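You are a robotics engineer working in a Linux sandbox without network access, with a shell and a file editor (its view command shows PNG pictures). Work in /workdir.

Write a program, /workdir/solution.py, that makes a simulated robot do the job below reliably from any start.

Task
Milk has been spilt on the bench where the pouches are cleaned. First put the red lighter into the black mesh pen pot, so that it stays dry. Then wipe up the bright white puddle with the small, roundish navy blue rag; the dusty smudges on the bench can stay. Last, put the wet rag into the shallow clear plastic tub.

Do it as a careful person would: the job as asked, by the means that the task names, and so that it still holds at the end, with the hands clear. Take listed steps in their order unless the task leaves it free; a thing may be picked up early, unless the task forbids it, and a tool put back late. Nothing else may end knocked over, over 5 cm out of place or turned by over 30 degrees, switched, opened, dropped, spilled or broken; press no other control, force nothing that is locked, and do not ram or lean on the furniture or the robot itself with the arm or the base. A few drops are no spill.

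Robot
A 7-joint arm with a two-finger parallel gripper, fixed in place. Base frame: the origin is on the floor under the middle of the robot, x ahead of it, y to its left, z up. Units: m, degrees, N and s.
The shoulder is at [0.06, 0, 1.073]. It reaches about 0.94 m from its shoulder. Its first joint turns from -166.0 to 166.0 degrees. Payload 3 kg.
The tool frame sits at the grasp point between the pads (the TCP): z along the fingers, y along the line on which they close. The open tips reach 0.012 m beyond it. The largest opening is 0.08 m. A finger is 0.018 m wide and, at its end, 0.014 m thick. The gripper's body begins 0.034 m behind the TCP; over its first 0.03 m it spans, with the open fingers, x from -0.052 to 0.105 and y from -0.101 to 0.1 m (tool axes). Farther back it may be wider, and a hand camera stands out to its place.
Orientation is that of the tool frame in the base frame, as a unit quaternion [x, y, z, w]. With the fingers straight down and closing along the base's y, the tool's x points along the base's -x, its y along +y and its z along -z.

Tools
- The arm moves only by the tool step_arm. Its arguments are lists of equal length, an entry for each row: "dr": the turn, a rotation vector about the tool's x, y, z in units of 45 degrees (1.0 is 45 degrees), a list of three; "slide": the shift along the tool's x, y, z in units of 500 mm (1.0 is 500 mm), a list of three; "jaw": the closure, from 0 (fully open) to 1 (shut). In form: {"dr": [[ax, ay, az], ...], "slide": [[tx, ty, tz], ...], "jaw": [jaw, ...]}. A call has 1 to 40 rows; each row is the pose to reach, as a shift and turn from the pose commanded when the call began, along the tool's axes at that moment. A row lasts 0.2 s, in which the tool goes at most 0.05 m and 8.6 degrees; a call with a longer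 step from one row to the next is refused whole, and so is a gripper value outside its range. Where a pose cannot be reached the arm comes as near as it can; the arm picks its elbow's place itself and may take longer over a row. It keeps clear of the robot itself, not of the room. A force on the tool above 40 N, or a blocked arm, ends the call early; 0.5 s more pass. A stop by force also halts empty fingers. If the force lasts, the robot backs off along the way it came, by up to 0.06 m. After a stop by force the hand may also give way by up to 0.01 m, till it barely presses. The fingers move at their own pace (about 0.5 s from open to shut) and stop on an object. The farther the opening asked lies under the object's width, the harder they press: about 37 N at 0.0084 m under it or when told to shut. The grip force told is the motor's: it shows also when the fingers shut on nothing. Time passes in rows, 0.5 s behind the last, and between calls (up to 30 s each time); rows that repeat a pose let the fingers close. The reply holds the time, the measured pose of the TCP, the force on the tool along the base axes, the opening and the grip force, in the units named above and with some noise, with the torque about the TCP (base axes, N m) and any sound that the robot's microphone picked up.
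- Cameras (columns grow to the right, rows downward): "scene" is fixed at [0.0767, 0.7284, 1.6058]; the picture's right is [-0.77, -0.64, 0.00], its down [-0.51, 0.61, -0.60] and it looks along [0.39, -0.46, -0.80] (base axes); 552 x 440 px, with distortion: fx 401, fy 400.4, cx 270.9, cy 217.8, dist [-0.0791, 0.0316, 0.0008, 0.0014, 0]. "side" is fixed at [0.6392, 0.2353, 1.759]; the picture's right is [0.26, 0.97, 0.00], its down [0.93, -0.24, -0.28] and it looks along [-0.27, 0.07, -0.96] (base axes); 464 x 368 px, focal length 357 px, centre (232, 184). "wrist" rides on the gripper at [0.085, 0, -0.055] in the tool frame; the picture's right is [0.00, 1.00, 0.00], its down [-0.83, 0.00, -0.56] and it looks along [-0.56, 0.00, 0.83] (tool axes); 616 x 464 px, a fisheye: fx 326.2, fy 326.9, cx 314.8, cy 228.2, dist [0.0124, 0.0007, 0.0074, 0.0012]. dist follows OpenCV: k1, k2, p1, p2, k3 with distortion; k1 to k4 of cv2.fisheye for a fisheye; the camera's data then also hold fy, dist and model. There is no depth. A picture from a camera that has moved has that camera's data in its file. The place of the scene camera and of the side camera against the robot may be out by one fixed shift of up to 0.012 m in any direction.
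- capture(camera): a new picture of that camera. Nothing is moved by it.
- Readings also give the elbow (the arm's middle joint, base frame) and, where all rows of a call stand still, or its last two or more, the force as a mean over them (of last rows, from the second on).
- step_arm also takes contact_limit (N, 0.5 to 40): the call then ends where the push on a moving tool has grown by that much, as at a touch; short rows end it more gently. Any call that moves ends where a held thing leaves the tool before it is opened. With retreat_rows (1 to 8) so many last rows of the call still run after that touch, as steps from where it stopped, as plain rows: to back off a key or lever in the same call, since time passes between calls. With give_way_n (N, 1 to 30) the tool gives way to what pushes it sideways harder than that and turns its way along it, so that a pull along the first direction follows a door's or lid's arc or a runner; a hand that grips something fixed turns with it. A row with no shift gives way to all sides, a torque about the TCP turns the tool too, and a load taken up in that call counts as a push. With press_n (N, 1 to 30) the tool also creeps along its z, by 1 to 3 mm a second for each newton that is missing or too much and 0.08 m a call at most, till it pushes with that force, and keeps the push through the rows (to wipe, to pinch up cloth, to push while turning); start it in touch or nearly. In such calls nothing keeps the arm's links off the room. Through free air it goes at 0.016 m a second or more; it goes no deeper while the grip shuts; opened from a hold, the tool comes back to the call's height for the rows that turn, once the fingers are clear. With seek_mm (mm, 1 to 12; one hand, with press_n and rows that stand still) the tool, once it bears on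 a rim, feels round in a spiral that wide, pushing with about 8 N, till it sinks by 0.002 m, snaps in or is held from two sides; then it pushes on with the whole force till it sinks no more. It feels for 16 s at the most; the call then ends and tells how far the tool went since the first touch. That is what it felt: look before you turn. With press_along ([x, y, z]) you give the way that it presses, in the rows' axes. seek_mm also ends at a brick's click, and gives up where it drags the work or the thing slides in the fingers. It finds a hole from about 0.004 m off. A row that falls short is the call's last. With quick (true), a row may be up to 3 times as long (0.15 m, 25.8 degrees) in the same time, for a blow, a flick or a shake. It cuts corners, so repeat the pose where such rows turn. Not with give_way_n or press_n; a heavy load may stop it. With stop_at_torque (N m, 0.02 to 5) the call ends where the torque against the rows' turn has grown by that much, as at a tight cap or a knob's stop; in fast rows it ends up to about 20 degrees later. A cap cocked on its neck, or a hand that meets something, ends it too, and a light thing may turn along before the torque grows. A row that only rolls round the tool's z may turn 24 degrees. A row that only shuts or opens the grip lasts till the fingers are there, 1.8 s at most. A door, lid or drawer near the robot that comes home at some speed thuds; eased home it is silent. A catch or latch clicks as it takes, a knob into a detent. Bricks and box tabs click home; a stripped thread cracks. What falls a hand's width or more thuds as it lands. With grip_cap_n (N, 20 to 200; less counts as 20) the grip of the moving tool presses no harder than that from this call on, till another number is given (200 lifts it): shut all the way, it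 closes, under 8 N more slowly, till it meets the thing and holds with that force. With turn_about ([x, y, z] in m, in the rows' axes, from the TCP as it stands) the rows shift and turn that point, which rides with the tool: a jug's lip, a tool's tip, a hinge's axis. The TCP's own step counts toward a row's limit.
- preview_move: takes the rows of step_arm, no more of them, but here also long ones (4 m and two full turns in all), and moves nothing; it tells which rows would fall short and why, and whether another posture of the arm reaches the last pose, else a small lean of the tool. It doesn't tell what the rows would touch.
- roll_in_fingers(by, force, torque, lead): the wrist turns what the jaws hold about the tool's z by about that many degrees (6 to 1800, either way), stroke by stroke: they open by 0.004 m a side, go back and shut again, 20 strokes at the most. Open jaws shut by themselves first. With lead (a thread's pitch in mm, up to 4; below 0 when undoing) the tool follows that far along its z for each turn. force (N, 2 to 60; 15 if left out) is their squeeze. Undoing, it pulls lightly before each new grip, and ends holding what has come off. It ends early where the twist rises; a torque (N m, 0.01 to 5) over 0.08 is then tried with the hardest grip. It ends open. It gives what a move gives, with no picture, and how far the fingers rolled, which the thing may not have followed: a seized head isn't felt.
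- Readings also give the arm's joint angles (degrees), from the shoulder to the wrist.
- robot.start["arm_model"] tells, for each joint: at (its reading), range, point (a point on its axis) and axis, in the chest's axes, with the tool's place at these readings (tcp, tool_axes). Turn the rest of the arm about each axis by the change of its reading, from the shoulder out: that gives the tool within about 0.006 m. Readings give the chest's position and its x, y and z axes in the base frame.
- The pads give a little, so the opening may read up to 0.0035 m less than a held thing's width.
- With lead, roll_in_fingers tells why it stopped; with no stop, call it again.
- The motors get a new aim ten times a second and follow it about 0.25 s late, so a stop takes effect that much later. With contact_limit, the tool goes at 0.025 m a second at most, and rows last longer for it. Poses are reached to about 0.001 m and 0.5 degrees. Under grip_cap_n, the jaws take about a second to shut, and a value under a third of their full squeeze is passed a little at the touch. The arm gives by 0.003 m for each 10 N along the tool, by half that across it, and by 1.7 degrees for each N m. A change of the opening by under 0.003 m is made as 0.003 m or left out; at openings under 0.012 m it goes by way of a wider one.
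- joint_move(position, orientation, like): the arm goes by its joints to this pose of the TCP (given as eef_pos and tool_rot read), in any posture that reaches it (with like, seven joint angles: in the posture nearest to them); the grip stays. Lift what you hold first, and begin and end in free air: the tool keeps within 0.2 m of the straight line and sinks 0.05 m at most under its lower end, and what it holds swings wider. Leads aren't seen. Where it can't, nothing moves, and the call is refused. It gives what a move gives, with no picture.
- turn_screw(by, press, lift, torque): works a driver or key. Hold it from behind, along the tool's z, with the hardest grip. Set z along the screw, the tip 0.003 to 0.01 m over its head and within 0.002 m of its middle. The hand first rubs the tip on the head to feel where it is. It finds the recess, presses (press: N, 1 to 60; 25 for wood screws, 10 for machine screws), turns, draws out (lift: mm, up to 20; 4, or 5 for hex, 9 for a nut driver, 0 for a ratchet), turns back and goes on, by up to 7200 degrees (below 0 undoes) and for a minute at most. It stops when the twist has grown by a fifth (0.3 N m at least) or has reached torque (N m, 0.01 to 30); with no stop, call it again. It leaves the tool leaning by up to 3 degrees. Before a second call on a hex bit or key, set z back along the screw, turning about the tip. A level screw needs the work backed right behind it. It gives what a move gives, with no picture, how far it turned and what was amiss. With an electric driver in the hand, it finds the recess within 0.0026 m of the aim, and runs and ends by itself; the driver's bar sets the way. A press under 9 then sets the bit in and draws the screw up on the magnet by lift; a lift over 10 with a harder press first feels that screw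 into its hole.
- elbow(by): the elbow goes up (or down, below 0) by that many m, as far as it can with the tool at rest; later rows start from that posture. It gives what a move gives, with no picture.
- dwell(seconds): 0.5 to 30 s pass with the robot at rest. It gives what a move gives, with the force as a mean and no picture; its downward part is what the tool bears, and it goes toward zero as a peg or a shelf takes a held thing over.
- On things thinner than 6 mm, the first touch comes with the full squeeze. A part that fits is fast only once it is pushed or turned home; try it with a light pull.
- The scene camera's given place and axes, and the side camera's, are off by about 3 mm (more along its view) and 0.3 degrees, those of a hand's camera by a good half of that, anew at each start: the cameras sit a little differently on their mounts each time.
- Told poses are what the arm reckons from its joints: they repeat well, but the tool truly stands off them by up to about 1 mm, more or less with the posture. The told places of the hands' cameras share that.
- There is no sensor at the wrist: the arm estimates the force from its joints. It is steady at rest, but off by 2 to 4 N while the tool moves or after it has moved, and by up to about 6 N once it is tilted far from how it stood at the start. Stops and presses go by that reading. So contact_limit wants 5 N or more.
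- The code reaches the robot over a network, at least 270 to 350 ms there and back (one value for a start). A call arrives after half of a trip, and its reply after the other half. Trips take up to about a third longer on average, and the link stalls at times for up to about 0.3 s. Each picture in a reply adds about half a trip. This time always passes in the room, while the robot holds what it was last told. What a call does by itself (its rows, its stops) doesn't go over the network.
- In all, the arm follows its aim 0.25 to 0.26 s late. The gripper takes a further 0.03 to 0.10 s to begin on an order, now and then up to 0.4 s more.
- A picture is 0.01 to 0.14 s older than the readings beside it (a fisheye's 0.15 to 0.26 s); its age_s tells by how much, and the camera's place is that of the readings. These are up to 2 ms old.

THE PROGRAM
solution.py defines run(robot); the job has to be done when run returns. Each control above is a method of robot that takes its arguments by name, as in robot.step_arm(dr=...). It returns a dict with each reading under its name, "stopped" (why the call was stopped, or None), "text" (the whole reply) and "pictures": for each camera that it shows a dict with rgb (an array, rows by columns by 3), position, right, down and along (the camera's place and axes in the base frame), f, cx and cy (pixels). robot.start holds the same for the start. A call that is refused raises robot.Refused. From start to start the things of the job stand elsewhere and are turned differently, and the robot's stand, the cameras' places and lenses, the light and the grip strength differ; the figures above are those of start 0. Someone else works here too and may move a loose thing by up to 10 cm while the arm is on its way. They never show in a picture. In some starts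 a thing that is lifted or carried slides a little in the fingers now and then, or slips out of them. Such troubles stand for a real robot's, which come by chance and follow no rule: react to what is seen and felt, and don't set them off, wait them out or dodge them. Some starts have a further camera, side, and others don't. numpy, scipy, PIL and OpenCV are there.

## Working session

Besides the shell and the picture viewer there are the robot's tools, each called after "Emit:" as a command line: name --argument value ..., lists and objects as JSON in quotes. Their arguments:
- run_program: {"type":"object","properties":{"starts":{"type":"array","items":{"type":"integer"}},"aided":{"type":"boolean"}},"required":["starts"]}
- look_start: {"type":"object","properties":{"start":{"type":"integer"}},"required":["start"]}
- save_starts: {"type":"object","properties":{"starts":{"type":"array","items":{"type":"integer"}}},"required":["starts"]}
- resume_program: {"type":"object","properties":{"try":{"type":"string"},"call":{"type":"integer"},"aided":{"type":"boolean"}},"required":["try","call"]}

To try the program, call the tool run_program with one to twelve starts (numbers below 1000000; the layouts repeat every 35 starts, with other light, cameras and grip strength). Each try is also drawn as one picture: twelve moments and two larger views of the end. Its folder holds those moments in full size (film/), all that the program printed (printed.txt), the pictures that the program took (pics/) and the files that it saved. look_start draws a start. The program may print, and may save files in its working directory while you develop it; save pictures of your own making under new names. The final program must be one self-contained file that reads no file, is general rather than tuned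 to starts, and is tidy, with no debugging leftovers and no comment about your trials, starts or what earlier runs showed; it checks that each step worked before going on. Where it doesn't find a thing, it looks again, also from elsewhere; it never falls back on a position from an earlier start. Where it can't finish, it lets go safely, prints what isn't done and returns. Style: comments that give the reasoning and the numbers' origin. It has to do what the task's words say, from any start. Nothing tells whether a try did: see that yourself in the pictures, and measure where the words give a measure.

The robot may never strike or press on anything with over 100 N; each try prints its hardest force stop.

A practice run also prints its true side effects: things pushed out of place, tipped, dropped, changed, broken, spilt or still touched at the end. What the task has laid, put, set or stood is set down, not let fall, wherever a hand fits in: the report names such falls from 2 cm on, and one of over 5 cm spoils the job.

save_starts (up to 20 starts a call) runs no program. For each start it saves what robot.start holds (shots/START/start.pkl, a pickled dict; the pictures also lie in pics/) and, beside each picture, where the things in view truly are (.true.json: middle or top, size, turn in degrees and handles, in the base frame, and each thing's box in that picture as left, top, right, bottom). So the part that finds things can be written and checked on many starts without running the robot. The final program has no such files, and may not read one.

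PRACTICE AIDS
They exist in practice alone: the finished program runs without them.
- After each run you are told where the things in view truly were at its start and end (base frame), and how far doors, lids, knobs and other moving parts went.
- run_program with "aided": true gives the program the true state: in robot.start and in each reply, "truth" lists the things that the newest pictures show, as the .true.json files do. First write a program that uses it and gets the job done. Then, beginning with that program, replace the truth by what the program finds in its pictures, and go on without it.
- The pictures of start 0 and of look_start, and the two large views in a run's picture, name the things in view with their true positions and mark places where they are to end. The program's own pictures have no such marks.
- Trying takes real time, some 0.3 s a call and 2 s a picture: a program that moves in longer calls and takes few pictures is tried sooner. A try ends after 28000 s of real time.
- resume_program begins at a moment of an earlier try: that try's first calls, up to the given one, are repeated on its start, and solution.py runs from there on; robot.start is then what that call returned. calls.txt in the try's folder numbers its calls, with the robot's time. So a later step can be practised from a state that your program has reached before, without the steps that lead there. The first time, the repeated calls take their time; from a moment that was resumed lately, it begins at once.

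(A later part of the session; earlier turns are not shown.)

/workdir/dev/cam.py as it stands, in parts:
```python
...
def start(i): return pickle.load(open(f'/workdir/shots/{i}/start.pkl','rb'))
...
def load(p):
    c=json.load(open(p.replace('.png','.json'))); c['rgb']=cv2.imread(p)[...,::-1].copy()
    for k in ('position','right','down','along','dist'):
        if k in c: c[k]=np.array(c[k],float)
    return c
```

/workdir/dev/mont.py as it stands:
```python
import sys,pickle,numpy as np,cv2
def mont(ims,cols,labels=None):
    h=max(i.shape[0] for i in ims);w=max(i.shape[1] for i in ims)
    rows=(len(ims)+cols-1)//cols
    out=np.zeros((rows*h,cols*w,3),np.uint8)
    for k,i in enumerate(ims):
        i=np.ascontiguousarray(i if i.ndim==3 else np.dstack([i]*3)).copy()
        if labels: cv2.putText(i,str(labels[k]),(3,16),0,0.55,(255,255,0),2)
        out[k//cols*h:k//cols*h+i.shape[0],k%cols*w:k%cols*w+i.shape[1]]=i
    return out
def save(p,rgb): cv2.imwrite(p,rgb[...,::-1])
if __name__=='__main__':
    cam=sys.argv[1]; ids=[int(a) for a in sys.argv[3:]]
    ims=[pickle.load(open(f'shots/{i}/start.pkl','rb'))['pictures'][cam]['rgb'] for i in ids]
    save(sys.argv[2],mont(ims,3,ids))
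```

Emit:
run_program --starts '[1,5,7,10,11,19,41,43,44,49,50,51]' --aided true

```text
start 1: the program ran to its end; ended at 24 s after 13 calls; force stops 0; side effects: none; picture: runs/007_start1/film.png
truly, at the start (base frame, m): gas lighter middle [0.198, 0.526, 0.766], turned -22.0 degrees; pen pot middle [0.376, 0.417, 0.809], turned -162.0 degrees; navy wiping rag middle [0.524, 0.543, 0.761], its own corners [[0.46, 0.507, 0.761], [0.503, 0.469, 0.761], [0.603, 0.532, 0.761], [0.523, 0.618, 0.761]], 100% lying open; clear plastic tub middle [0.633, 0.292, 0.782], turned -91.0 degrees; lighter key middle [0.162, 0.534, 0.766], slid to -0.0 (shut 0.0, open 0.005); black-lined red pouch middle [0.379, 0.723, 0.828]; tailor's chalk middle [0.464, 0.465, 0.763], turned 35.0 degrees
truly, at the end (base frame, m): gas lighter middle [0.198, 0.526, 0.766], turned -22.0 degrees; pen pot middle [0.376, 0.417, 0.809], turned -162.0 degrees; navy wiping rag middle [0.524, 0.543, 0.761], its own corners [[0.46, 0.507, 0.761], [0.503, 0.469, 0.761], [0.603, 0.532, 0.761], [0.523, 0.618, 0.761]], 100% lying open; clear plastic tub middle [0.633, 0.292, 0.782], turned -91.0 degrees; black-lined red pouch middle [0.379, 0.723, 0.828]; spray head middle [0.263, 0.912, 0.912], turned 93.0 degrees; lighter key middle [0.162, 0.534, 0.766], slid to -0.0 (shut 0.0, open 0.005); spray trigger middle [0.262, 0.934, 0.895], turned to -0.0 degrees (shut 0.0, open 20.0); spray bottle middle [0.264, 0.897, 0.823], turned 93.0 degrees; tailor's chalk middle [0.464, 0.465, 0.763], turned 35.0 degrees; grey-lined red pouch middle [0.027, 0.815, 0.847]; cord end middle [0.087, 0.778, 0.762], turned 22.0 degrees; grey-lined red pouch middle [0.028, 0.83, 0.79]
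truly, parts that move: lighter key slides from 0 (shut) to 5 (open) mm: -0 at the start, -0 to -0 on the way, -0 at the end; spray trigger turns from 0 (shut) to 20 (open) degrees: -0 at the start, -0 to -0 on the way, -0 at the end

start 5: the program ran to its end; ended at 24 s after 13 calls; force stops 0; side effects: none; picture: runs/007_start5/film.png
truly, at the start (base frame, m): gas lighter middle [0.312, 0.661, 0.766], turned 162.0 degrees; pen pot middle [0.397, 0.402, 0.809], turned 46.0 degrees; navy wiping rag middle [0.489, 0.578, 0.761], its own corners [[0.425, 0.542, 0.761], [0.468, 0.504, 0.761], [0.567, 0.567, 0.761], [0.488, 0.654, 0.761]], 100% lying open; clear plastic tub middle [0.607, 0.276, 0.782], turned 101.0 degrees; small toothbrush for seams middle [0.692, 0.1, 0.764], turned -45.0 degrees; wooden toggle middle [0.707, 0.142, 0.762], turned -45.0 degrees
truly, at the end (base frame, m): gas lighter middle [0.312, 0.661, 0.766], turned 162.0 degrees; pen pot middle [0.397, 0.402, 0.809], turned 46.0 degrees; navy wiping rag middle [0.489, 0.578, 0.761], its own corners [[0.425, 0.542, 0.761], [0.468, 0.504, 0.761], [0.567, 0.567, 0.761], [0.488, 0.654, 0.761]], 100% lying open; clear plastic tub middle [0.607, 0.276, 0.782], turned 101.0 degrees; black-lined red pouch middle [0.344, 0.759, 0.828]; lighter key middle [0.348, 0.656, 0.766], slid to -0.0 (shut 0.0, open 0.005); spray head middle [0.228, 0.948, 0.912], turned 93.0 degrees; tailor's chalk middle [0.429, 0.5, 0.763], turned 35.0 degrees; spray bottle middle [0.229, 0.933, 0.823], turned 93.0 degrees; cord end middle [0.052, 0.813, 0.762], turned 22.0 degrees; grey-lined red pouch middle [-0.008, 0.851, 0.847]; grey-lined red pouch middle [-0.007, 0.866, 0.79]
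truly, parts that move: lighter key slides from 0 (shut) to 5 (open) mm: -0 at the start, -0 to -0 on the way, -0 at the end; spray trigger turns from 0 (shut) to 20 (open) degrees: -0 at the start, -0 to -0 on the way, -0 at the end

start 7: the program ran to its end; ended at 25 s after 13 calls; force stops 0; side effects: none; picture: runs/007_start7/film.png
truly, at the start (base frame, m): gas lighter middle [0.506, 0.568, 0.766], turned -16.0 degrees; pen pot middle [0.689, 0.305, 0.809], turned 138.0 degrees; navy wiping rag middle [0.631, 0.578, 0.761], its own corners [[0.566, 0.542, 0.761], [0.61, 0.504, 0.761], [0.709, 0.567, 0.761], [0.63, 0.654, 0.761]], 100% lying open; clear plastic tub middle [0.762, 0.207, 0.782], turned 46.0 degrees
truly, at the end (base frame, m): gas lighter middle [0.506, 0.568, 0.766], turned -16.0 degrees; pen pot middle [0.689, 0.305, 0.809], turned 138.0 degrees; navy wiping rag middle [0.631, 0.578, 0.761], its own corners [[0.566, 0.542, 0.761], [0.61, 0.504, 0.761], [0.709, 0.567, 0.761], [0.63, 0.654, 0.761]], 100% lying open; clear plastic tub middle [0.762, 0.207, 0.782], turned 46.0 degrees; black-lined red pouch middle [0.486, 0.759, 0.828]; spray head middle [0.37, 0.947, 0.912], turned 93.0 degrees; lighter key middle [0.469, 0.572, 0.766], slid to -0.0 (shut 0.0, open 0.005); spray bottle middle [0.37, 0.932, 0.823], turned 93.0 degrees; grey-lined red pouch middle [0.134, 0.851, 0.847]; cord end middle [0.193, 0.813, 0.762], turned 22.0 degrees; tailor's chalk middle [0.571, 0.5, 0.763], turned 35.0 degrees; grey-lined red pouch middle [0.134, 0.866, 0.79]
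truly, parts that move: lighter key slides from 0 (shut) to 5 (open) mm: -0 at the start, -0 to -0 on the way, -0 at the end; spray trigger turns from 0 (shut) to 20 (open) degrees: -0 at the start, -0 to -0 on the way, -0 at the end

start 10: the program ran to its end; ended at 25 s after 13 calls; force stops 0; side effects: none; picture: runs/007_start10/film.png
truly, at the start (base frame, m): gas lighter middle [0.363, 0.517, 0.766], turned 49.0 degrees; pen pot middle [0.537, 0.399, 0.809], turned -162.0 degrees; navy wiping rag middle [0.631, 0.578, 0.761], its own corners [[0.566, 0.542, 0.761], [0.61, 0.504, 0.761], [0.709, 0.567, 0.761], [0.63, 0.654, 0.761]], 100% lying open; clear plastic tub middle [0.714, 0.376, 0.782], turned 18.0 degrees; lighter key middle [0.344, 0.486, 0.766], slid to -0.0 (shut 0.0, open 0.005)
truly, at the end (base frame, m): gas lighter middle [0.363, 0.517, 0.766], turned 49.0 degrees; pen pot middle [0.537, 0.399, 0.809], turned -162.0 degrees; navy wiping rag middle [0.631, 0.578, 0.761], its own corners [[0.566, 0.542, 0.761], [0.61, 0.504, 0.761], [0.709, 0.567, 0.761], [0.63, 0.654, 0.761]], 100% lying open; clear plastic tub middle [0.714, 0.376, 0.782], turned 18.0 degrees; black-lined red pouch middle [0.486, 0.759, 0.828]; spray head middle [0.37, 0.947, 0.912], turned 93.0 degrees; spray bottle middle [0.37, 0.932, 0.823], turned 93.0 degrees; lighter key middle [0.344, 0.486, 0.766], slid to -0.0 (shut 0.0, open 0.005); grey-lined red pouch middle [0.134, 0.851, 0.847]; cord end middle [0.193, 0.813, 0.762], turned 22.0 degrees; tailor's chalk middle [0.571, 0.5, 0.763], turned 35.0 degrees; grey-lined red pouch middle [0.134, 0.866, 0.79]
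truly, parts that move: lighter key slides from 0 (shut) to 5 (open) mm: -0 at the start, -0 to -0 on the way, -0 at the end; spray trigger turns from 0 (shut) to 20 (open) degrees: -0 at the start, -0 to -0 on the way, -0 at the end

start 11: the program ran to its end; ended at 24 s after 13 calls; force stops 0; side effects: none; picture: runs/007_start11/film.png
truly, at the start (base frame, m): gas lighter middle [0.449, 0.609, 0.766], turned 7.0 degrees; pen pot middle [0.454, 0.451, 0.809], turned -122.0 degrees; navy wiping rag middle [0.595, 0.543, 0.761], its own corners [[0.531, 0.507, 0.761], [0.574, 0.469, 0.761], [0.673, 0.532, 0.761], [0.594, 0.618, 0.761]], 100% lying open; clear plastic tub middle [0.615, 0.316, 0.782], turned 5.0 degrees
truly, at the end (base frame, m): gas lighter middle [0.449, 0.609, 0.766], turned 7.0 degrees; pen pot middle [0.454, 0.451, 0.809], turned -122.0 degrees; navy wiping rag middle [0.595, 0.543, 0.761], its own corners [[0.531, 0.507, 0.761], [0.574, 0.469, 0.761], [0.673, 0.532, 0.761], [0.594, 0.618, 0.761]], 100% lying open; clear plastic tub middle [0.615, 0.316, 0.782], turned 5.0 degrees; black-lined red pouch middle [0.45, 0.723, 0.828]; spray head middle [0.334, 0.912, 0.912], turned 93.0 degrees; lighter key middle [0.414, 0.598, 0.766], slid to -0.0 (shut 0.0, open 0.005); spray bottle middle [0.335, 0.897, 0.823], turned 93.0 degrees; grey-lined red pouch middle [0.098, 0.815, 0.847]; cord end middle [0.158, 0.778, 0.762], turned 22.0 degrees; tailor's chalk middle [0.535, 0.465, 0.763], turned 35.0 degrees; grey-lined red pouch middle [0.099, 0.83, 0.79]
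truly, parts that move: lighter key slides from 0 (shut) to 5 (open) mm: -0 at the start, -0 to -0 on the way, -0 at the end; spray trigger turns from 0 (shut) to 20 (open) degrees: -0 at the start, -0 to -0 on the way, -0 at the end

start 19: the program ran to its end; ended at 25 s after 13 calls; force stops 0; side effects: none; picture: runs/007_start19/film.png
truly, at the start (base frame, m): gas lighter middle [0.314, 0.594, 0.766], turned 175.0 degrees; pen pot middle [0.529, 0.46, 0.809], turned 138.0 degrees; navy wiping rag middle [0.56, 0.649, 0.761], its own corners [[0.495, 0.613, 0.761], [0.539, 0.575, 0.761], [0.638, 0.638, 0.761], [0.559, 0.725, 0.761]], 100% lying open; clear plastic tub middle [0.655, 0.543, 0.782], turned 46.0 degrees
truly, at the end (base frame, m): gas lighter middle [0.314, 0.594, 0.766], turned 175.0 degrees; pen pot middle [0.529, 0.46, 0.809], turned 138.0 degrees; navy wiping rag middle [0.56, 0.649, 0.761], its own corners [[0.495, 0.613, 0.761], [0.539, 0.575, 0.761], [0.638, 0.638, 0.761], [0.559, 0.725, 0.761]], 100% lying open; clear plastic tub middle [0.655, 0.543, 0.782], turned 46.0 degrees; black-lined red pouch middle [0.415, 0.829, 0.828]; spray head middle [0.299, 1.018, 0.912], turned 93.0 degrees; lighter key middle [0.35, 0.597, 0.766], slid to -0.0 (shut 0.0, open 0.005); spray trigger middle [0.298, 1.04, 0.895], turned to -0.0 degrees (shut 0.0, open 20.0); grey-lined red pouch middle [0.063, 0.921, 0.847]; spray bottle middle [0.299, 1.003, 0.823], turned 93.0 degrees; cord end middle [0.122, 0.884, 0.762], turned 22.0 degrees; tailor's chalk middle [0.5, 0.571, 0.763], turned 35.0 degrees; grey-lined red pouch middle [0.063, 0.937, 0.79]
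truly, parts that move: lighter key slides from 0 (shut) to 5 (open) mm: -0 at the start, -0 to -0 on the way, -0 at the end; spray trigger turns from 0 (shut) to 20 (open) degrees: -0 at the start, -0 to -0 on the way, -0 at the end

start 41: the program ran to its end; ended at 26 s after 13 calls; force stops 0; side effects: none; picture: runs/007_start41/film.png
truly, at the start (base frame, m): gas lighter middle [0.445, 0.537, 0.766], turned 162.0 degrees; pen pot middle [0.503, 0.39, 0.809], turned 53.0 degrees; navy wiping rag middle [0.631, 0.578, 0.761], its own corners [[0.566, 0.542, 0.761], [0.61, 0.504, 0.761], [0.709, 0.567, 0.761], [0.63, 0.654, 0.761]], 100% lying open; clear plastic tub middle [0.698, 0.306, 0.782], turned 26.0 degrees; lighter key middle [0.481, 0.531, 0.766], slid to -0.0 (shut 0.0, open 0.005)
truly, at the end (base frame, m): gas lighter middle [0.445, 0.537, 0.766], turned 162.0 degrees; pen pot middle [0.503, 0.39, 0.809], turned 53.0 degrees; navy wiping rag middle [0.631, 0.578, 0.761], its own corners [[0.566, 0.542, 0.761], [0.61, 0.504, 0.761], [0.709, 0.567, 0.761], [0.63, 0.654, 0.761]], 100% lying open; clear plastic tub middle [0.698, 0.306, 0.782], turned 26.0 degrees; black-lined red pouch middle [0.486, 0.759, 0.828]; spray head middle [0.37, 0.947, 0.912], turned 93.0 degrees; spray bottle middle [0.37, 0.932, 0.823], turned 93.0 degrees; lighter key middle [0.481, 0.531, 0.766], slid to -0.0 (shut 0.0, open 0.005); grey-lined red pouch middle [0.134, 0.851, 0.847]; cord end middle [0.193, 0.813, 0.762], turned 22.0 degrees; tailor's chalk middle [0.571, 0.5, 0.763], turned 35.0 degrees; grey-lined red pouch middle [0.134, 0.866, 0.79]
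truly, parts that move: lighter key slides from 0 (shut) to 5 (open) mm: -0 at the start, -0 to -0 on the way, -0 at the end; spray trigger turns from 0 (shut) to 20 (open) degrees: -0 at the start, -0 to -0 on the way, -0 at the end

start 43: the program ran to its end; ended at 24 s after 13 calls; force stops 0; side effects: none; picture: runs/007_start43/film.png
truly, at the start (base frame, m): gas lighter middle [0.357, 0.576, 0.766], turned -126.0 degrees; pen pot middle [0.588, 0.242, 0.809], turned -67.0 degrees; navy wiping rag middle [0.56, 0.579, 0.761], its own corners [[0.495, 0.542, 0.761], [0.539, 0.504, 0.761], [0.638, 0.567, 0.761], [0.559, 0.654, 0.761]], 100% lying open; clear plastic tub middle [0.752, 0.282, 0.782], turned 48.0 degrees
truly, at the end (base frame, m): gas lighter middle [0.357, 0.576, 0.766], turned -126.0 degrees; pen pot middle [0.588, 0.242, 0.809], turned -67.0 degrees; navy wiping rag middle [0.56, 0.579, 0.761], its own corners [[0.495, 0.542, 0.761], [0.539, 0.504, 0.761], [0.638, 0.567, 0.761], [0.559, 0.654, 0.761]], 100% lying open; clear plastic tub middle [0.752, 0.282, 0.782], turned 48.0 degrees; black-lined red pouch middle [0.415, 0.759, 0.828]; lighter key middle [0.373, 0.609, 0.766], slid to -0.0 (shut 0.0, open 0.005); spray head middle [0.299, 0.948, 0.912], turned 93.0 degrees; spray trigger middle [0.298, 0.97, 0.895], turned to -0.0 degrees (shut 0.0, open 20.0); spray bottle middle [0.299, 0.933, 0.823], turned 93.0 degrees; grey-lined red pouch middle [0.063, 0.851, 0.847]; cord end middle [0.122, 0.813, 0.762], turned 22.0 degrees; tailor's chalk middle [0.5, 0.5, 0.763], turned 35.0 degrees; grey-lined red pouch middle [0.063, 0.866, 0.79]
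truly, parts that move: lighter key slides from 0 (shut) to 5 (open) mm: -0 at the start, -0 to -0 on the way, -0 at the end; spray trigger turns from 0 (shut) to 20 (open) degrees: -0 at the start, -0 to -0 on the way, -0 at the end

start 44: the program ran to its end; ended at 22 s after 13 calls; force stops 0; side effects: none; picture: runs/007_start44/film.png
truly, at the start (base frame, m): gas lighter middle [0.479, 0.542, 0.766], turned -167.0 degrees; pen pot middle [0.429, 0.4, 0.809], turned -134.0 degrees; navy wiping rag middle [0.595, 0.543, 0.761], its own corners [[0.531, 0.506, 0.761], [0.574, 0.468, 0.761], [0.673, 0.532, 0.761], [0.594, 0.618, 0.761]], 100% lying open; clear plastic tub middle [0.637, 0.38, 0.782], turned -56.0 degrees
truly, at the end (base frame, m): gas lighter middle [0.479, 0.542, 0.766], turned -167.0 degrees; pen pot middle [0.429, 0.4, 0.809], turned -134.0 degrees; navy wiping rag middle [0.595, 0.543, 0.761], its own corners [[0.531, 0.506, 0.761], [0.574, 0.468, 0.761], [0.673, 0.532, 0.761], [0.594, 0.618, 0.761]], 100% lying open; clear plastic tub middle [0.637, 0.38, 0.782], turned -56.0 degrees; lighter key middle [0.513, 0.556, 0.766], slid to -0.0 (shut 0.0, open 0.005); tailor's chalk middle [0.535, 0.465, 0.763], turned 35.0 degrees; black-lined red pouch middle [0.45, 0.723, 0.828]; deep teal pouch middle [0.789, 0.481, 0.87]; shallow teal pouch middle [0.826, 0.555, 0.82]; narrow teal pouch middle [0.778, 0.718, 0.81]; slim red pouch middle [0.816, 0.584, 0.778]; spray head middle [0.334, 0.912, 0.912], turned 93.0 degrees
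truly, parts that move: lighter key slides from 0 (shut) to 5 (open) mm: -0 at the start, -0 to -0 on the way, -0 at the end
short t 21.6 p [0.5191, 0.5324, 1.0609] F [2.6, -2.1, -0.5] w 0.08 0.0 q [163.7, -62.7, -90.4, 102.5, -80.7, 62.3, -139.6] None

start 49: the program ran to its end; ended at 22 s after 13 calls; force stops 0; side effects: none; picture: runs/007_start49/film.png
truly, at the start (base frame, m): gas lighter middle [0.337, 0.489, 0.766], turned -161.0 degrees; pen pot middle [0.428, 0.338, 0.809], turned 122.0 degrees; navy wiping rag middle [0.56, 0.508, 0.761], its own corners [[0.495, 0.471, 0.761], [0.539, 0.433, 0.761], [0.638, 0.497, 0.761], [0.559, 0.583, 0.761]], 100% lying open; clear plastic tub middle [0.639, 0.317, 0.782], turned -5.0 degrees
truly, at the end (base frame, m): gas lighter middle [0.337, 0.489, 0.766], turned -161.0 degrees; pen pot middle [0.428, 0.338, 0.809], turned 122.0 degrees; navy wiping rag middle [0.56, 0.508, 0.761], its own corners [[0.495, 0.471, 0.761], [0.539, 0.433, 0.761], [0.638, 0.497, 0.761], [0.559, 0.583, 0.761]], 100% lying open; clear plastic tub middle [0.639, 0.317, 0.782], turned -5.0 degrees; black-lined red pouch middle [0.415, 0.688, 0.828]; lighter key middle [0.369, 0.506, 0.766], slid to -0.0 (shut 0.0, open 0.005); tailor's chalk middle [0.5, 0.429, 0.763], turned 35.0 degrees; spray head middle [0.299, 0.877, 0.912], turned 93.0 degrees; spray trigger middle [0.298, 0.899, 0.895], turned to -0.0 degrees (shut 0.0, open 20.0); deep teal pouch middle [0.753, 0.446, 0.87]; spray bottle middle [0.299, 0.862, 0.823], turned 93.0 degrees; narrow teal pouch middle [0.742, 0.683, 0.81]
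truly, parts that move: lighter key slides from 0 (shut) to 5 (open) mm: -0 at the start, -0 to -0 on the way, -0 at the end; spray trigger turns from 0 (shut) to 20 (open) degrees: -0 at the start, -0 to -0 on the way, -0 at the end
short t 21.4 p [0.4059, 0.5551, 1.0611] F [-0.7, -1.4, -0.9] w 0.0801 0.0 q [163.5, -53.3, -90.0, 113.5, -74.3, 54.8, -137.3] None

start 50: the program ran to its end; ended at 25 s after 13 calls; force stops 0; side effects: none; picture: runs/007_start50/film.png
truly, at the start (base frame, m): gas lighter middle [0.475, 0.632, 0.766], turned -128.0 degrees; pen pot middle [0.562, 0.329, 0.809], turned -136.0 degrees; navy wiping rag middle [0.595, 0.614, 0.761], its own corners [[0.531, 0.577, 0.761], [0.574, 0.539, 0.761], [0.673, 0.602, 0.761], [0.594, 0.689, 0.761]], 100% lying open; clear plastic tub middle [0.735, 0.321, 0.782], turned -82.0 degrees; tailor's chalk middle [0.535, 0.535, 0.763], turned 35.0 degrees
truly, at the end (base frame, m): gas lighter middle [0.475, 0.632, 0.766], turned -128.0 degrees; pen pot middle [0.562, 0.329, 0.809], turned -136.0 degrees; navy wiping rag middle [0.595, 0.614, 0.761], its own corners [[0.531, 0.577, 0.761], [0.574, 0.539, 0.761], [0.673, 0.602, 0.761], [0.594, 0.689, 0.761]], 100% lying open; clear plastic tub middle [0.735, 0.321, 0.782], turned -82.0 degrees; black-lined red pouch middle [0.45, 0.794, 0.828]; spray head middle [0.334, 0.983, 0.912], turned 93.0 degrees; lighter key middle [0.493, 0.664, 0.766], slid to -0.0 (shut 0.0, open 0.005); spray bottle middle [0.335, 0.968, 0.823], turned 93.0 degrees; grey-lined red pouch middle [0.098, 0.886, 0.847]; cord end middle [0.158, 0.848, 0.762], turned 22.0 degrees; tailor's chalk middle [0.535, 0.535, 0.763], turned 35.0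 degrees; grey-lined red pouch middle [0.099, 0.901, 0.79]
truly, parts that move: lighter key slides from 0 (shut) to 5 (open) mm: -0 at the start, -0 to -0 on the way, -0 at the end; spray trigger turns from 0 (shut) to 20 (open) degrees: -0 at the start, -0 to -0 on the way, -0 at the end

start 51: the program ran to its end; ended at 25 s after 13 calls; force stops 0; side effects: none; picture: runs/007_start51/film.png
truly, at the start (base frame, m): gas lighter middle [0.396, 0.651, 0.766], turned 53.0 degrees; pen pot middle [0.509, 0.403, 0.809], turned -16.0 degrees; navy wiping rag middle [0.56, 0.579, 0.761], its own corners [[0.495, 0.542, 0.761], [0.539, 0.504, 0.761], [0.638, 0.567, 0.761], [0.559, 0.654, 0.761]], 100% lying open; clear plastic tub middle [0.699, 0.369, 0.782], turned 136.0 degrees; grey-lined red pouch middle [0.063, 0.851, 0.847]
truly, at the end (base frame, m): gas lighter middle [0.396, 0.651, 0.766], turned 53.0 degrees; pen pot middle [0.509, 0.403, 0.809], turned -16.0 degrees; navy wiping rag middle [0.56, 0.579, 0.761], its own corners [[0.495, 0.542, 0.761], [0.539, 0.504, 0.761], [0.638, 0.567, 0.761], [0.559, 0.654, 0.761]], 100% lying open; clear plastic tub middle [0.699, 0.369, 0.782], turned 136.0 degrees; black-lined red pouch middle [0.415, 0.759, 0.828]; lighter key middle [0.379, 0.619, 0.766], slid to -0.0 (shut 0.0, open 0.005); spray head middle [0.299, 0.948, 0.912], turned 93.0 degrees; spray trigger middle [0.298, 0.97, 0.895], turned to -0.0 degrees (shut 0.0, open 20.0); spray bottle middle [0.299, 0.933, 0.823], turned 93.0 degrees; grey-lined red pouch middle [0.063, 0.851, 0.847]; cord end middle [0.122, 0.813, 0.762], turned 22.0 degrees; tailor's chalk middle [0.5, 0.5, 0.763], turned 35.0 degrees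; grey-lined red pouch middle [0.063, 0.866, 0.79]
truly, parts that move: lighter key slides from 0 (shut) to 5 (open) mm: -0 at the start, -0 to -0 on the way, -0 at the end; spray trigger turns from 0 (shut) to 20 (open) degrees: -0 at the start, -0 to -0 on the way, -0 at the end
```

Emit:
save_starts --starts '[70,71,72,73,74,75,76,77,78,79,80,81,82,83,84,85,86,87,88,89]'

```text
shots/70: start.pkl, pics/000_scene.true.json, pics/000_wrist.true.json, pics/000_side.true.json
shots/71: start.pkl, pics/000_scene.true.json, pics/000_wrist.true.json, pics/000_side.true.json
shots/72: start.pkl, pics/000_scene.true.json, pics/000_wrist.true.json, pics/000_side.true.json
shots/73: start.pkl, pics/000_scene.true.json, pics/000_wrist.true.json, pics/000_side.true.json
shots/74: start.pkl, pics/000_scene.true.json, pics/000_wrist.true.json, pics/000_side.true.json
shots/75: start.pkl, pics/000_scene.true.json, pics/000_wrist.true.json, pics/000_side.true.json
shots/76: start.pkl, pics/000_scene.true.json, pics/000_wrist.true.json, pics/000_side.true.json
shots/77: start.pkl, pics/000_scene.true.json, pics/000_wrist.true.json, pics/000_side.true.json
shots/78: start.pkl, pics/000_scene.true.json, pics/000_wrist.true.json, pics/000_side.true.json
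shots/79: start.pkl, pics/000_scene.true.json, pics/000_wrist.true.json, pics/000_side.true.json
shots/80: start.pkl, pics/000_scene.true.json, pics/000_wrist.true.json, pics/000_side.true.json
shots/81: start.pkl, pics/000_scene.true.json, pics/000_wrist.true.json, pics/000_side.true.json
shots/82: start.pkl, pics/000_scene.true.json, pics/000_wrist.true.json, pics/000_side.true.json
shots/83: start.pkl, pics/000_scene.true.json, pics/000_wrist.true.json, pics/000_side.true.json
shots/84: start.pkl, pics/000_scene.true.json, pics/000_wrist.true.json, pics/000_side.true.json
shots/85: start.pkl, pics/000_scene.true.json, pics/000_wrist.true.json, pics/000_side.true.json
shots/86: start.pkl, pics/000_scene.true.json, pics/000_wrist.true.json, pics/000_side.true.json
shots/87: start.pkl, pics/000_scene.true.json, pics/000_wrist.true.json, pics/000_side.true.json
shots/88: start.pkl, pics/000_scene.true.json, pics/000_wrist.true.json, pics/000_side.true.json
shots/89: start.pkl, pics/000_scene.true.json, pics/000_wrist.true.json, pics/000_side.true.json
```

```bash
cd /workdir/dev; python3 -c "
from cam import *
import glob
for s in (44,49,7,1):
    st,out=pickle.load(open(f'../runs/007_start{s}/survey.pkl','rb'))
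    print(s,st['joint angles'])
    for c,t,o in out: print('  ',o['joint angles'],o['elbow'])
ims=[];L=[]
for f in sorted(glob.glob('../runs/007_start*/survey.pkl')):
    st,out=pickle.load(open(f,'rb')); ims.append(cv2.resize(out[1][0]['rgb'],None,fx=.7,fy=.7,interpolation=cv2.INTER_AREA));L.append(f.split('/')[2])
save('a.png',mont(ims,4,L))
print([len(start(i)['pictures']) for i in range(70,90)])
save('b.png',mont([cv2.resize(start(i)['pictures']['scene']['rgb'],None,fx=.6,fy=.6,interpolation=cv2.INTER_AREA) for i in range(70,90)],5,list(range(70,90))))
"
```

```text
44 [74.8, -30.7, 8.5, 143.6, 4.7, 66.9, 80.3]
   [100.5, -18.2, -37.4, 149.2, -36.0, 13.1, -153.4] [0.116, -0.027, 1.3941]
   [86.7, -20.1, -45.6, 148.2, -41.5, 15.8, -149.5] [0.116, -0.0579, 1.3901]
   [66.9, -22.0, -51.0, 147.5, -47.9, 17.1, -145.2] [0.0911, -0.0901, 1.385]
   [152.6, -30.5, -122.6, 103.3, -41.8, 37.1, -154.2] [0.268, -0.0299, 1.3232]
   [163.8, -47.7, -102.7, 101.4, -65.7, 49.9, -143.6] [0.319, 0.0089, 1.2719]
   [163.7, -62.7, -90.4, 102.5, -80.7, 62.3, -139.6] [0.3532, 0.0, 1.2169]
49 [78.3, -33.5, 3.1, 151.2, 1.9, 62.3, 80.0]
   [102.9, -29.7, -41.4, 155.4, -51.2, 19.3, -143.0] [0.136, -0.0878, 1.378]
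   [86.9, -33.1, -47.6, 154.9, -57.5, 22.4, -139.3] [0.1141, -0.1289, 1.368]
   [67.9, -36.7, -52.4, 153.8, -62.8, 27.4, -135.5] [0.065, -0.1622, 1.3561]
   [139.1, -24.6, -111.7, 114.9, -41.3, 33.2, -153.0] [0.2312, -0.0459, 1.3482]
   [159.4, -26.9, -109.4, 114.8, -45.0, 34.3, -150.7] [0.2441, 0.014, 1.342]
   [163.5, -53.3, -90.0, 113.5, -74.3, 54.8, -137.3] [0.3259, 0.007, 1.2621]
7 [74.2, -30.5, 9.6, 143.1, 5.3, 67.2, 80.4]
   [99.4, -7.9, -33.7, 141.6, -15.5, 11.2, -168.6] [0.101, 0.0321, 1.3953]
   [88.8, -9.4, -45.5, 141.3, -21.3, 12.2, -164.2] [0.119, 0.0038, 1.394]
   [70.6, -10.7, -52.7, 140.8, -27.4, 12.8, -159.7] [0.1189, -0.031, 1.3929]
   [57.1, 33.2, -41.0, 91.2, 32.7, 38.5, -198.6] [0.2279, 0.1601, 1.303]
   [75.7, 31.6, -36.3, 91.7, 28.5, 36.9, -196.4] [0.1621, 0.203, 1.3072]
   [90.9, 30.0, -30.4, 91.7, 23.7, 36.7, -193.9] [0.0982, 0.22, 1.311]
1 [64.3, -5.9, 1.3, 114.5, 0.1, 71.4, 65.5]
   [90.6, -25.5, -23.9, 157.8, -31.3, 13.2, -157.7] [0.094, -0.067, 1.391]
   [73.4, -26.5, -29.4, 157.1, -36.3, 14.9, -154.1] [0.077, -0.085, 1.3881]
   [52.9, -27.5, -34.2, 156.6, -43.6, 16.0, -148.4] [0.0451, -0.096, 1.3851]
   [75.8, 15.5, -49.8, 116.2, 23.3, 28.4, -195.6] [0.1538, 0.1159, 1.363]
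   [88.5, 13.0, -40.0, 116.8, 16.8, 27.2, -191.7] [0.1162, 0.1308, 1.3669]
   [102.2, 12.0, -33.5, 116.8, 12.9, 26.6, -188.8] [0.0762, 0.1391, 1.3679]
[3, 3, 3, 3, 3, 3, 3, 3, 3, 3, 3, 3, 3, 3, 3, 3, 3, 3, 3, 3]
```

View /workdir/dev/a.png

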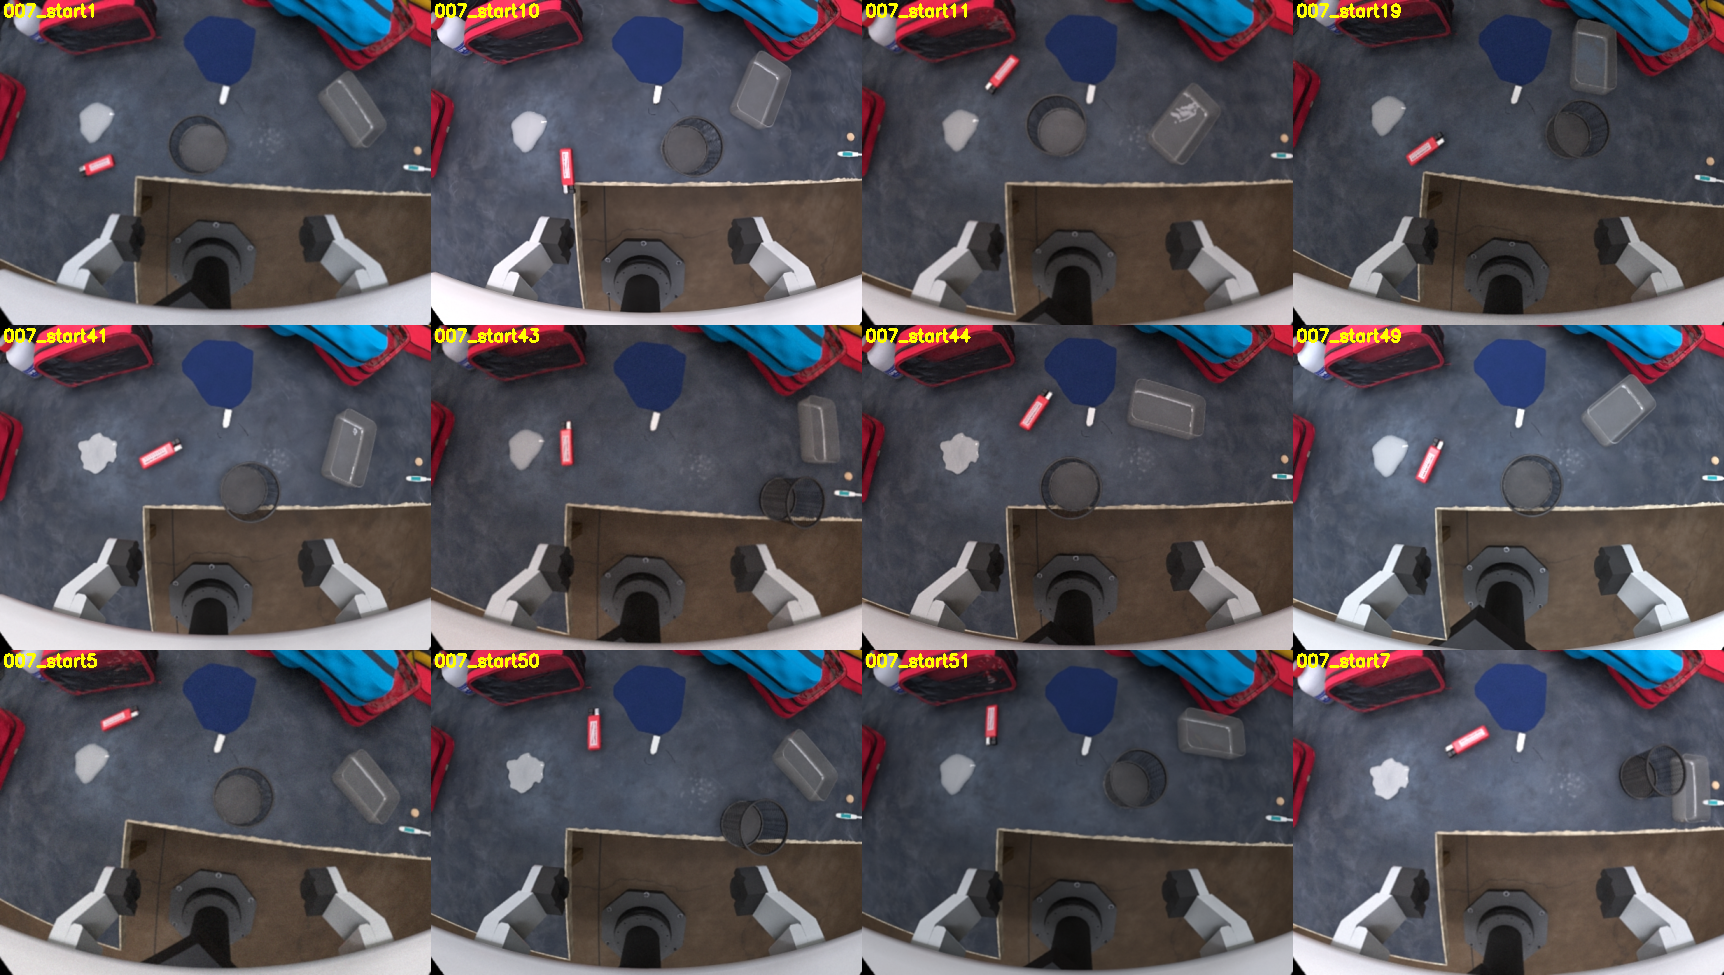

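View /workdir/dev/b.png

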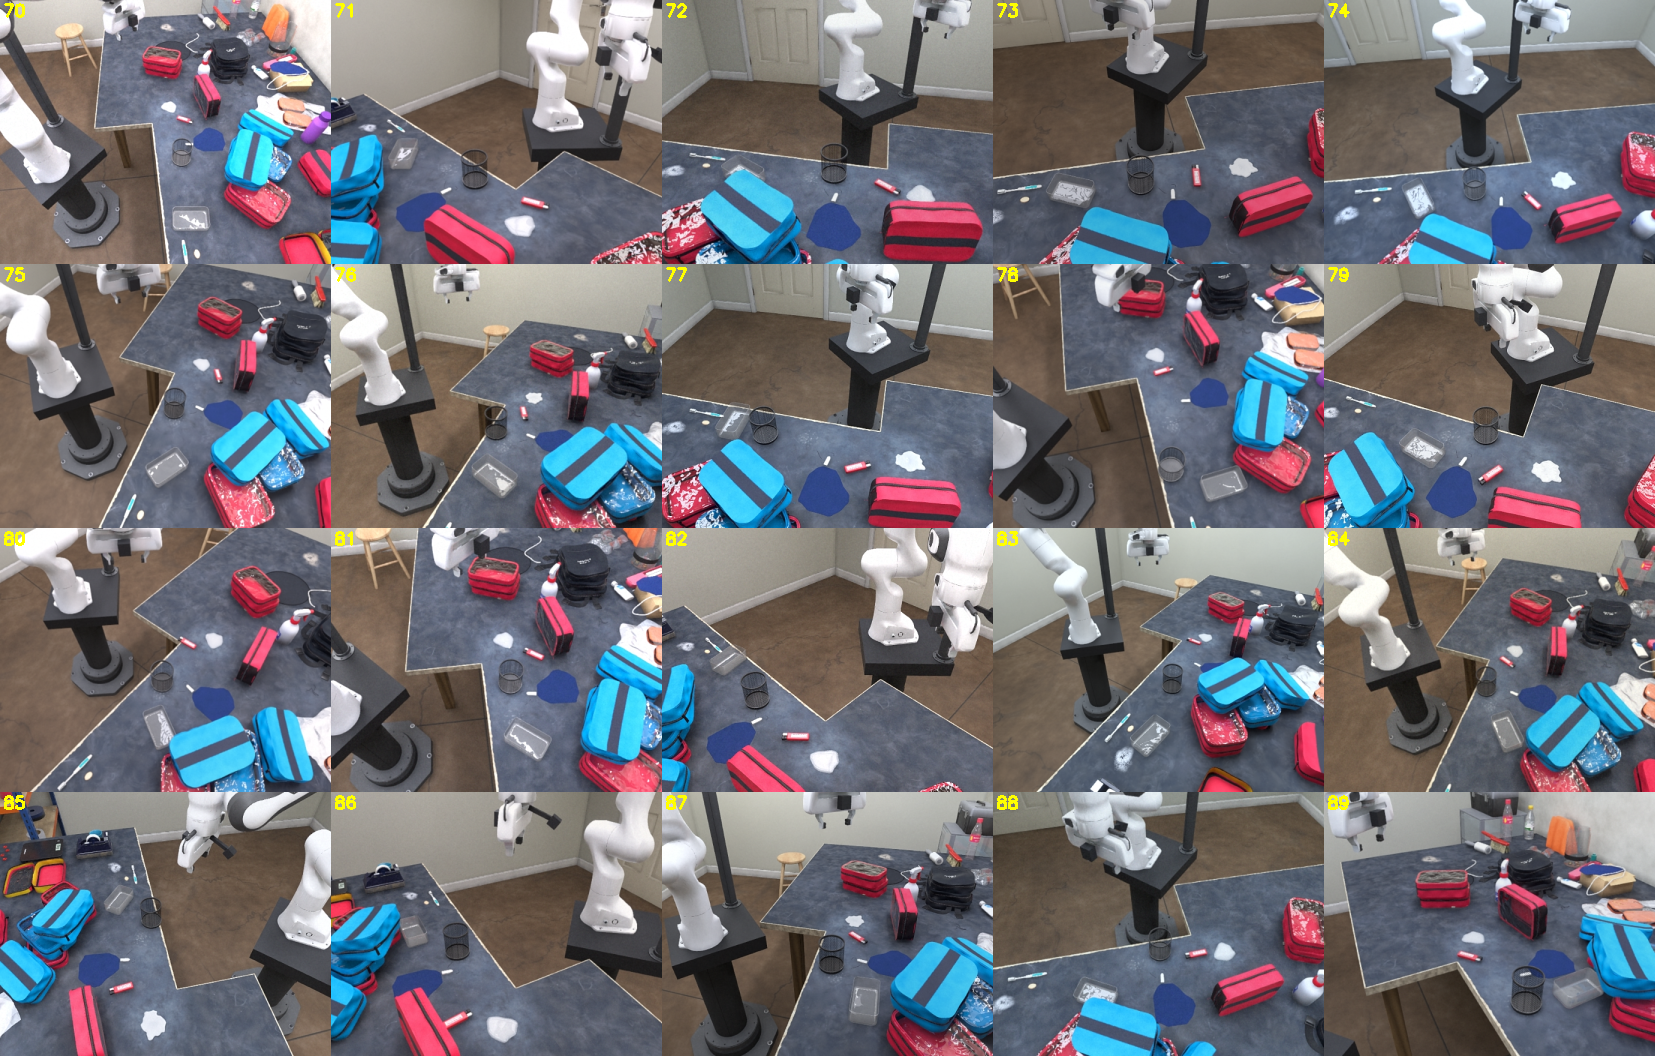

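```bash
cd /workdir/dev; cat > feat.py <<'E'
from cam import *
import glob
def feats(c):
    l=np.log(cv2.GaussianBlur(c['rgb'].astype(np.float32),(0,0),0.8)+8)
    br=l[...,2]-l[...,0]; g=l[...,1]-(l[...,0]+l[...,2])/2; L=l.mean(2)
    m=(br>0.07)&(br<0.6)&(abs(g)<0.15)&(L>np.log(50))&(L<np.log(160))
    ref=[np.median(a[m]) for a in (L,br,g)]
    return L-ref[0],br-ref[1],g-ref[2],ref
ims=[]
for f in sorted(glob.glob('../runs/007_start*/survey.pkl')):
    st,out=pickle.load(open(f,'rb'))
    print(f.split('/')[2],[ (int(np.exp(r[0])),round(float(r[1]),2),round(float(r[2]),2)) for r in (feats(o[0])[3] for o in out[::2])])
for s,k in ((11,1),(19,4),(51,2)):
    st,out=pickle.load(open(f'../runs/007_start{s}/survey.pkl','rb'))
    L,b,g,ref=feats(out[k][0])
    cm=lambda a,r:cv2.applyColorMap(np.clip(128+a/r*128,0,255).astype(np.uint8),cv2.COLORMAP_JET)[...,::-1]
    ims+=[out[k][0]['rgb'],cm(L,1.0),cm(b,0.4)]
save('a.png',mont(ims,3))
E
python3 feat.py
```

```text
007_start1 [(84, 0.21, -0.04), (100, 0.21, -0.04), (103, 0.21, -0.04)]
007_start10 [(73, 0.19, -0.05), (83, 0.2, -0.05), (83, 0.19, -0.05)]
007_start11 [(67, 0.13, -0.05), (74, 0.14, -0.05), (77, 0.13, -0.05)]
007_start19 [(76, 0.16, -0.04), (91, 0.17, -0.04), (100, 0.16, -0.04)]
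007_start41 [(65, 0.19, -0.04), (89, 0.19, -0.04), (78, 0.19, -0.04)]
007_start43 [(74, 0.12, -0.05), (95, 0.13, -0.05), (97, 0.12, -0.05)]
007_start44 [(70, 0.13, -0.05), (85, 0.14, -0.05), (89, 0.13, -0.05)]
007_start49 [(73, 0.23, -0.03), (102, 0.23, -0.03), (93, 0.23, -0.03)]
007_start5 [(70, 0.17, -0.03), (90, 0.17, -0.03), (80, 0.17, -0.04)]
007_start50 [(75, 0.2, -0.03), (101, 0.2, -0.04), (96, 0.2, -0.04)]
007_start51 [(71, 0.21, -0.03), (90, 0.21, -0.03), (87, 0.2, -0.03)]
007_start7 [(77, 0.2, -0.04), (90, 0.21, -0.04), (90, 0.2, -0.05)]
```

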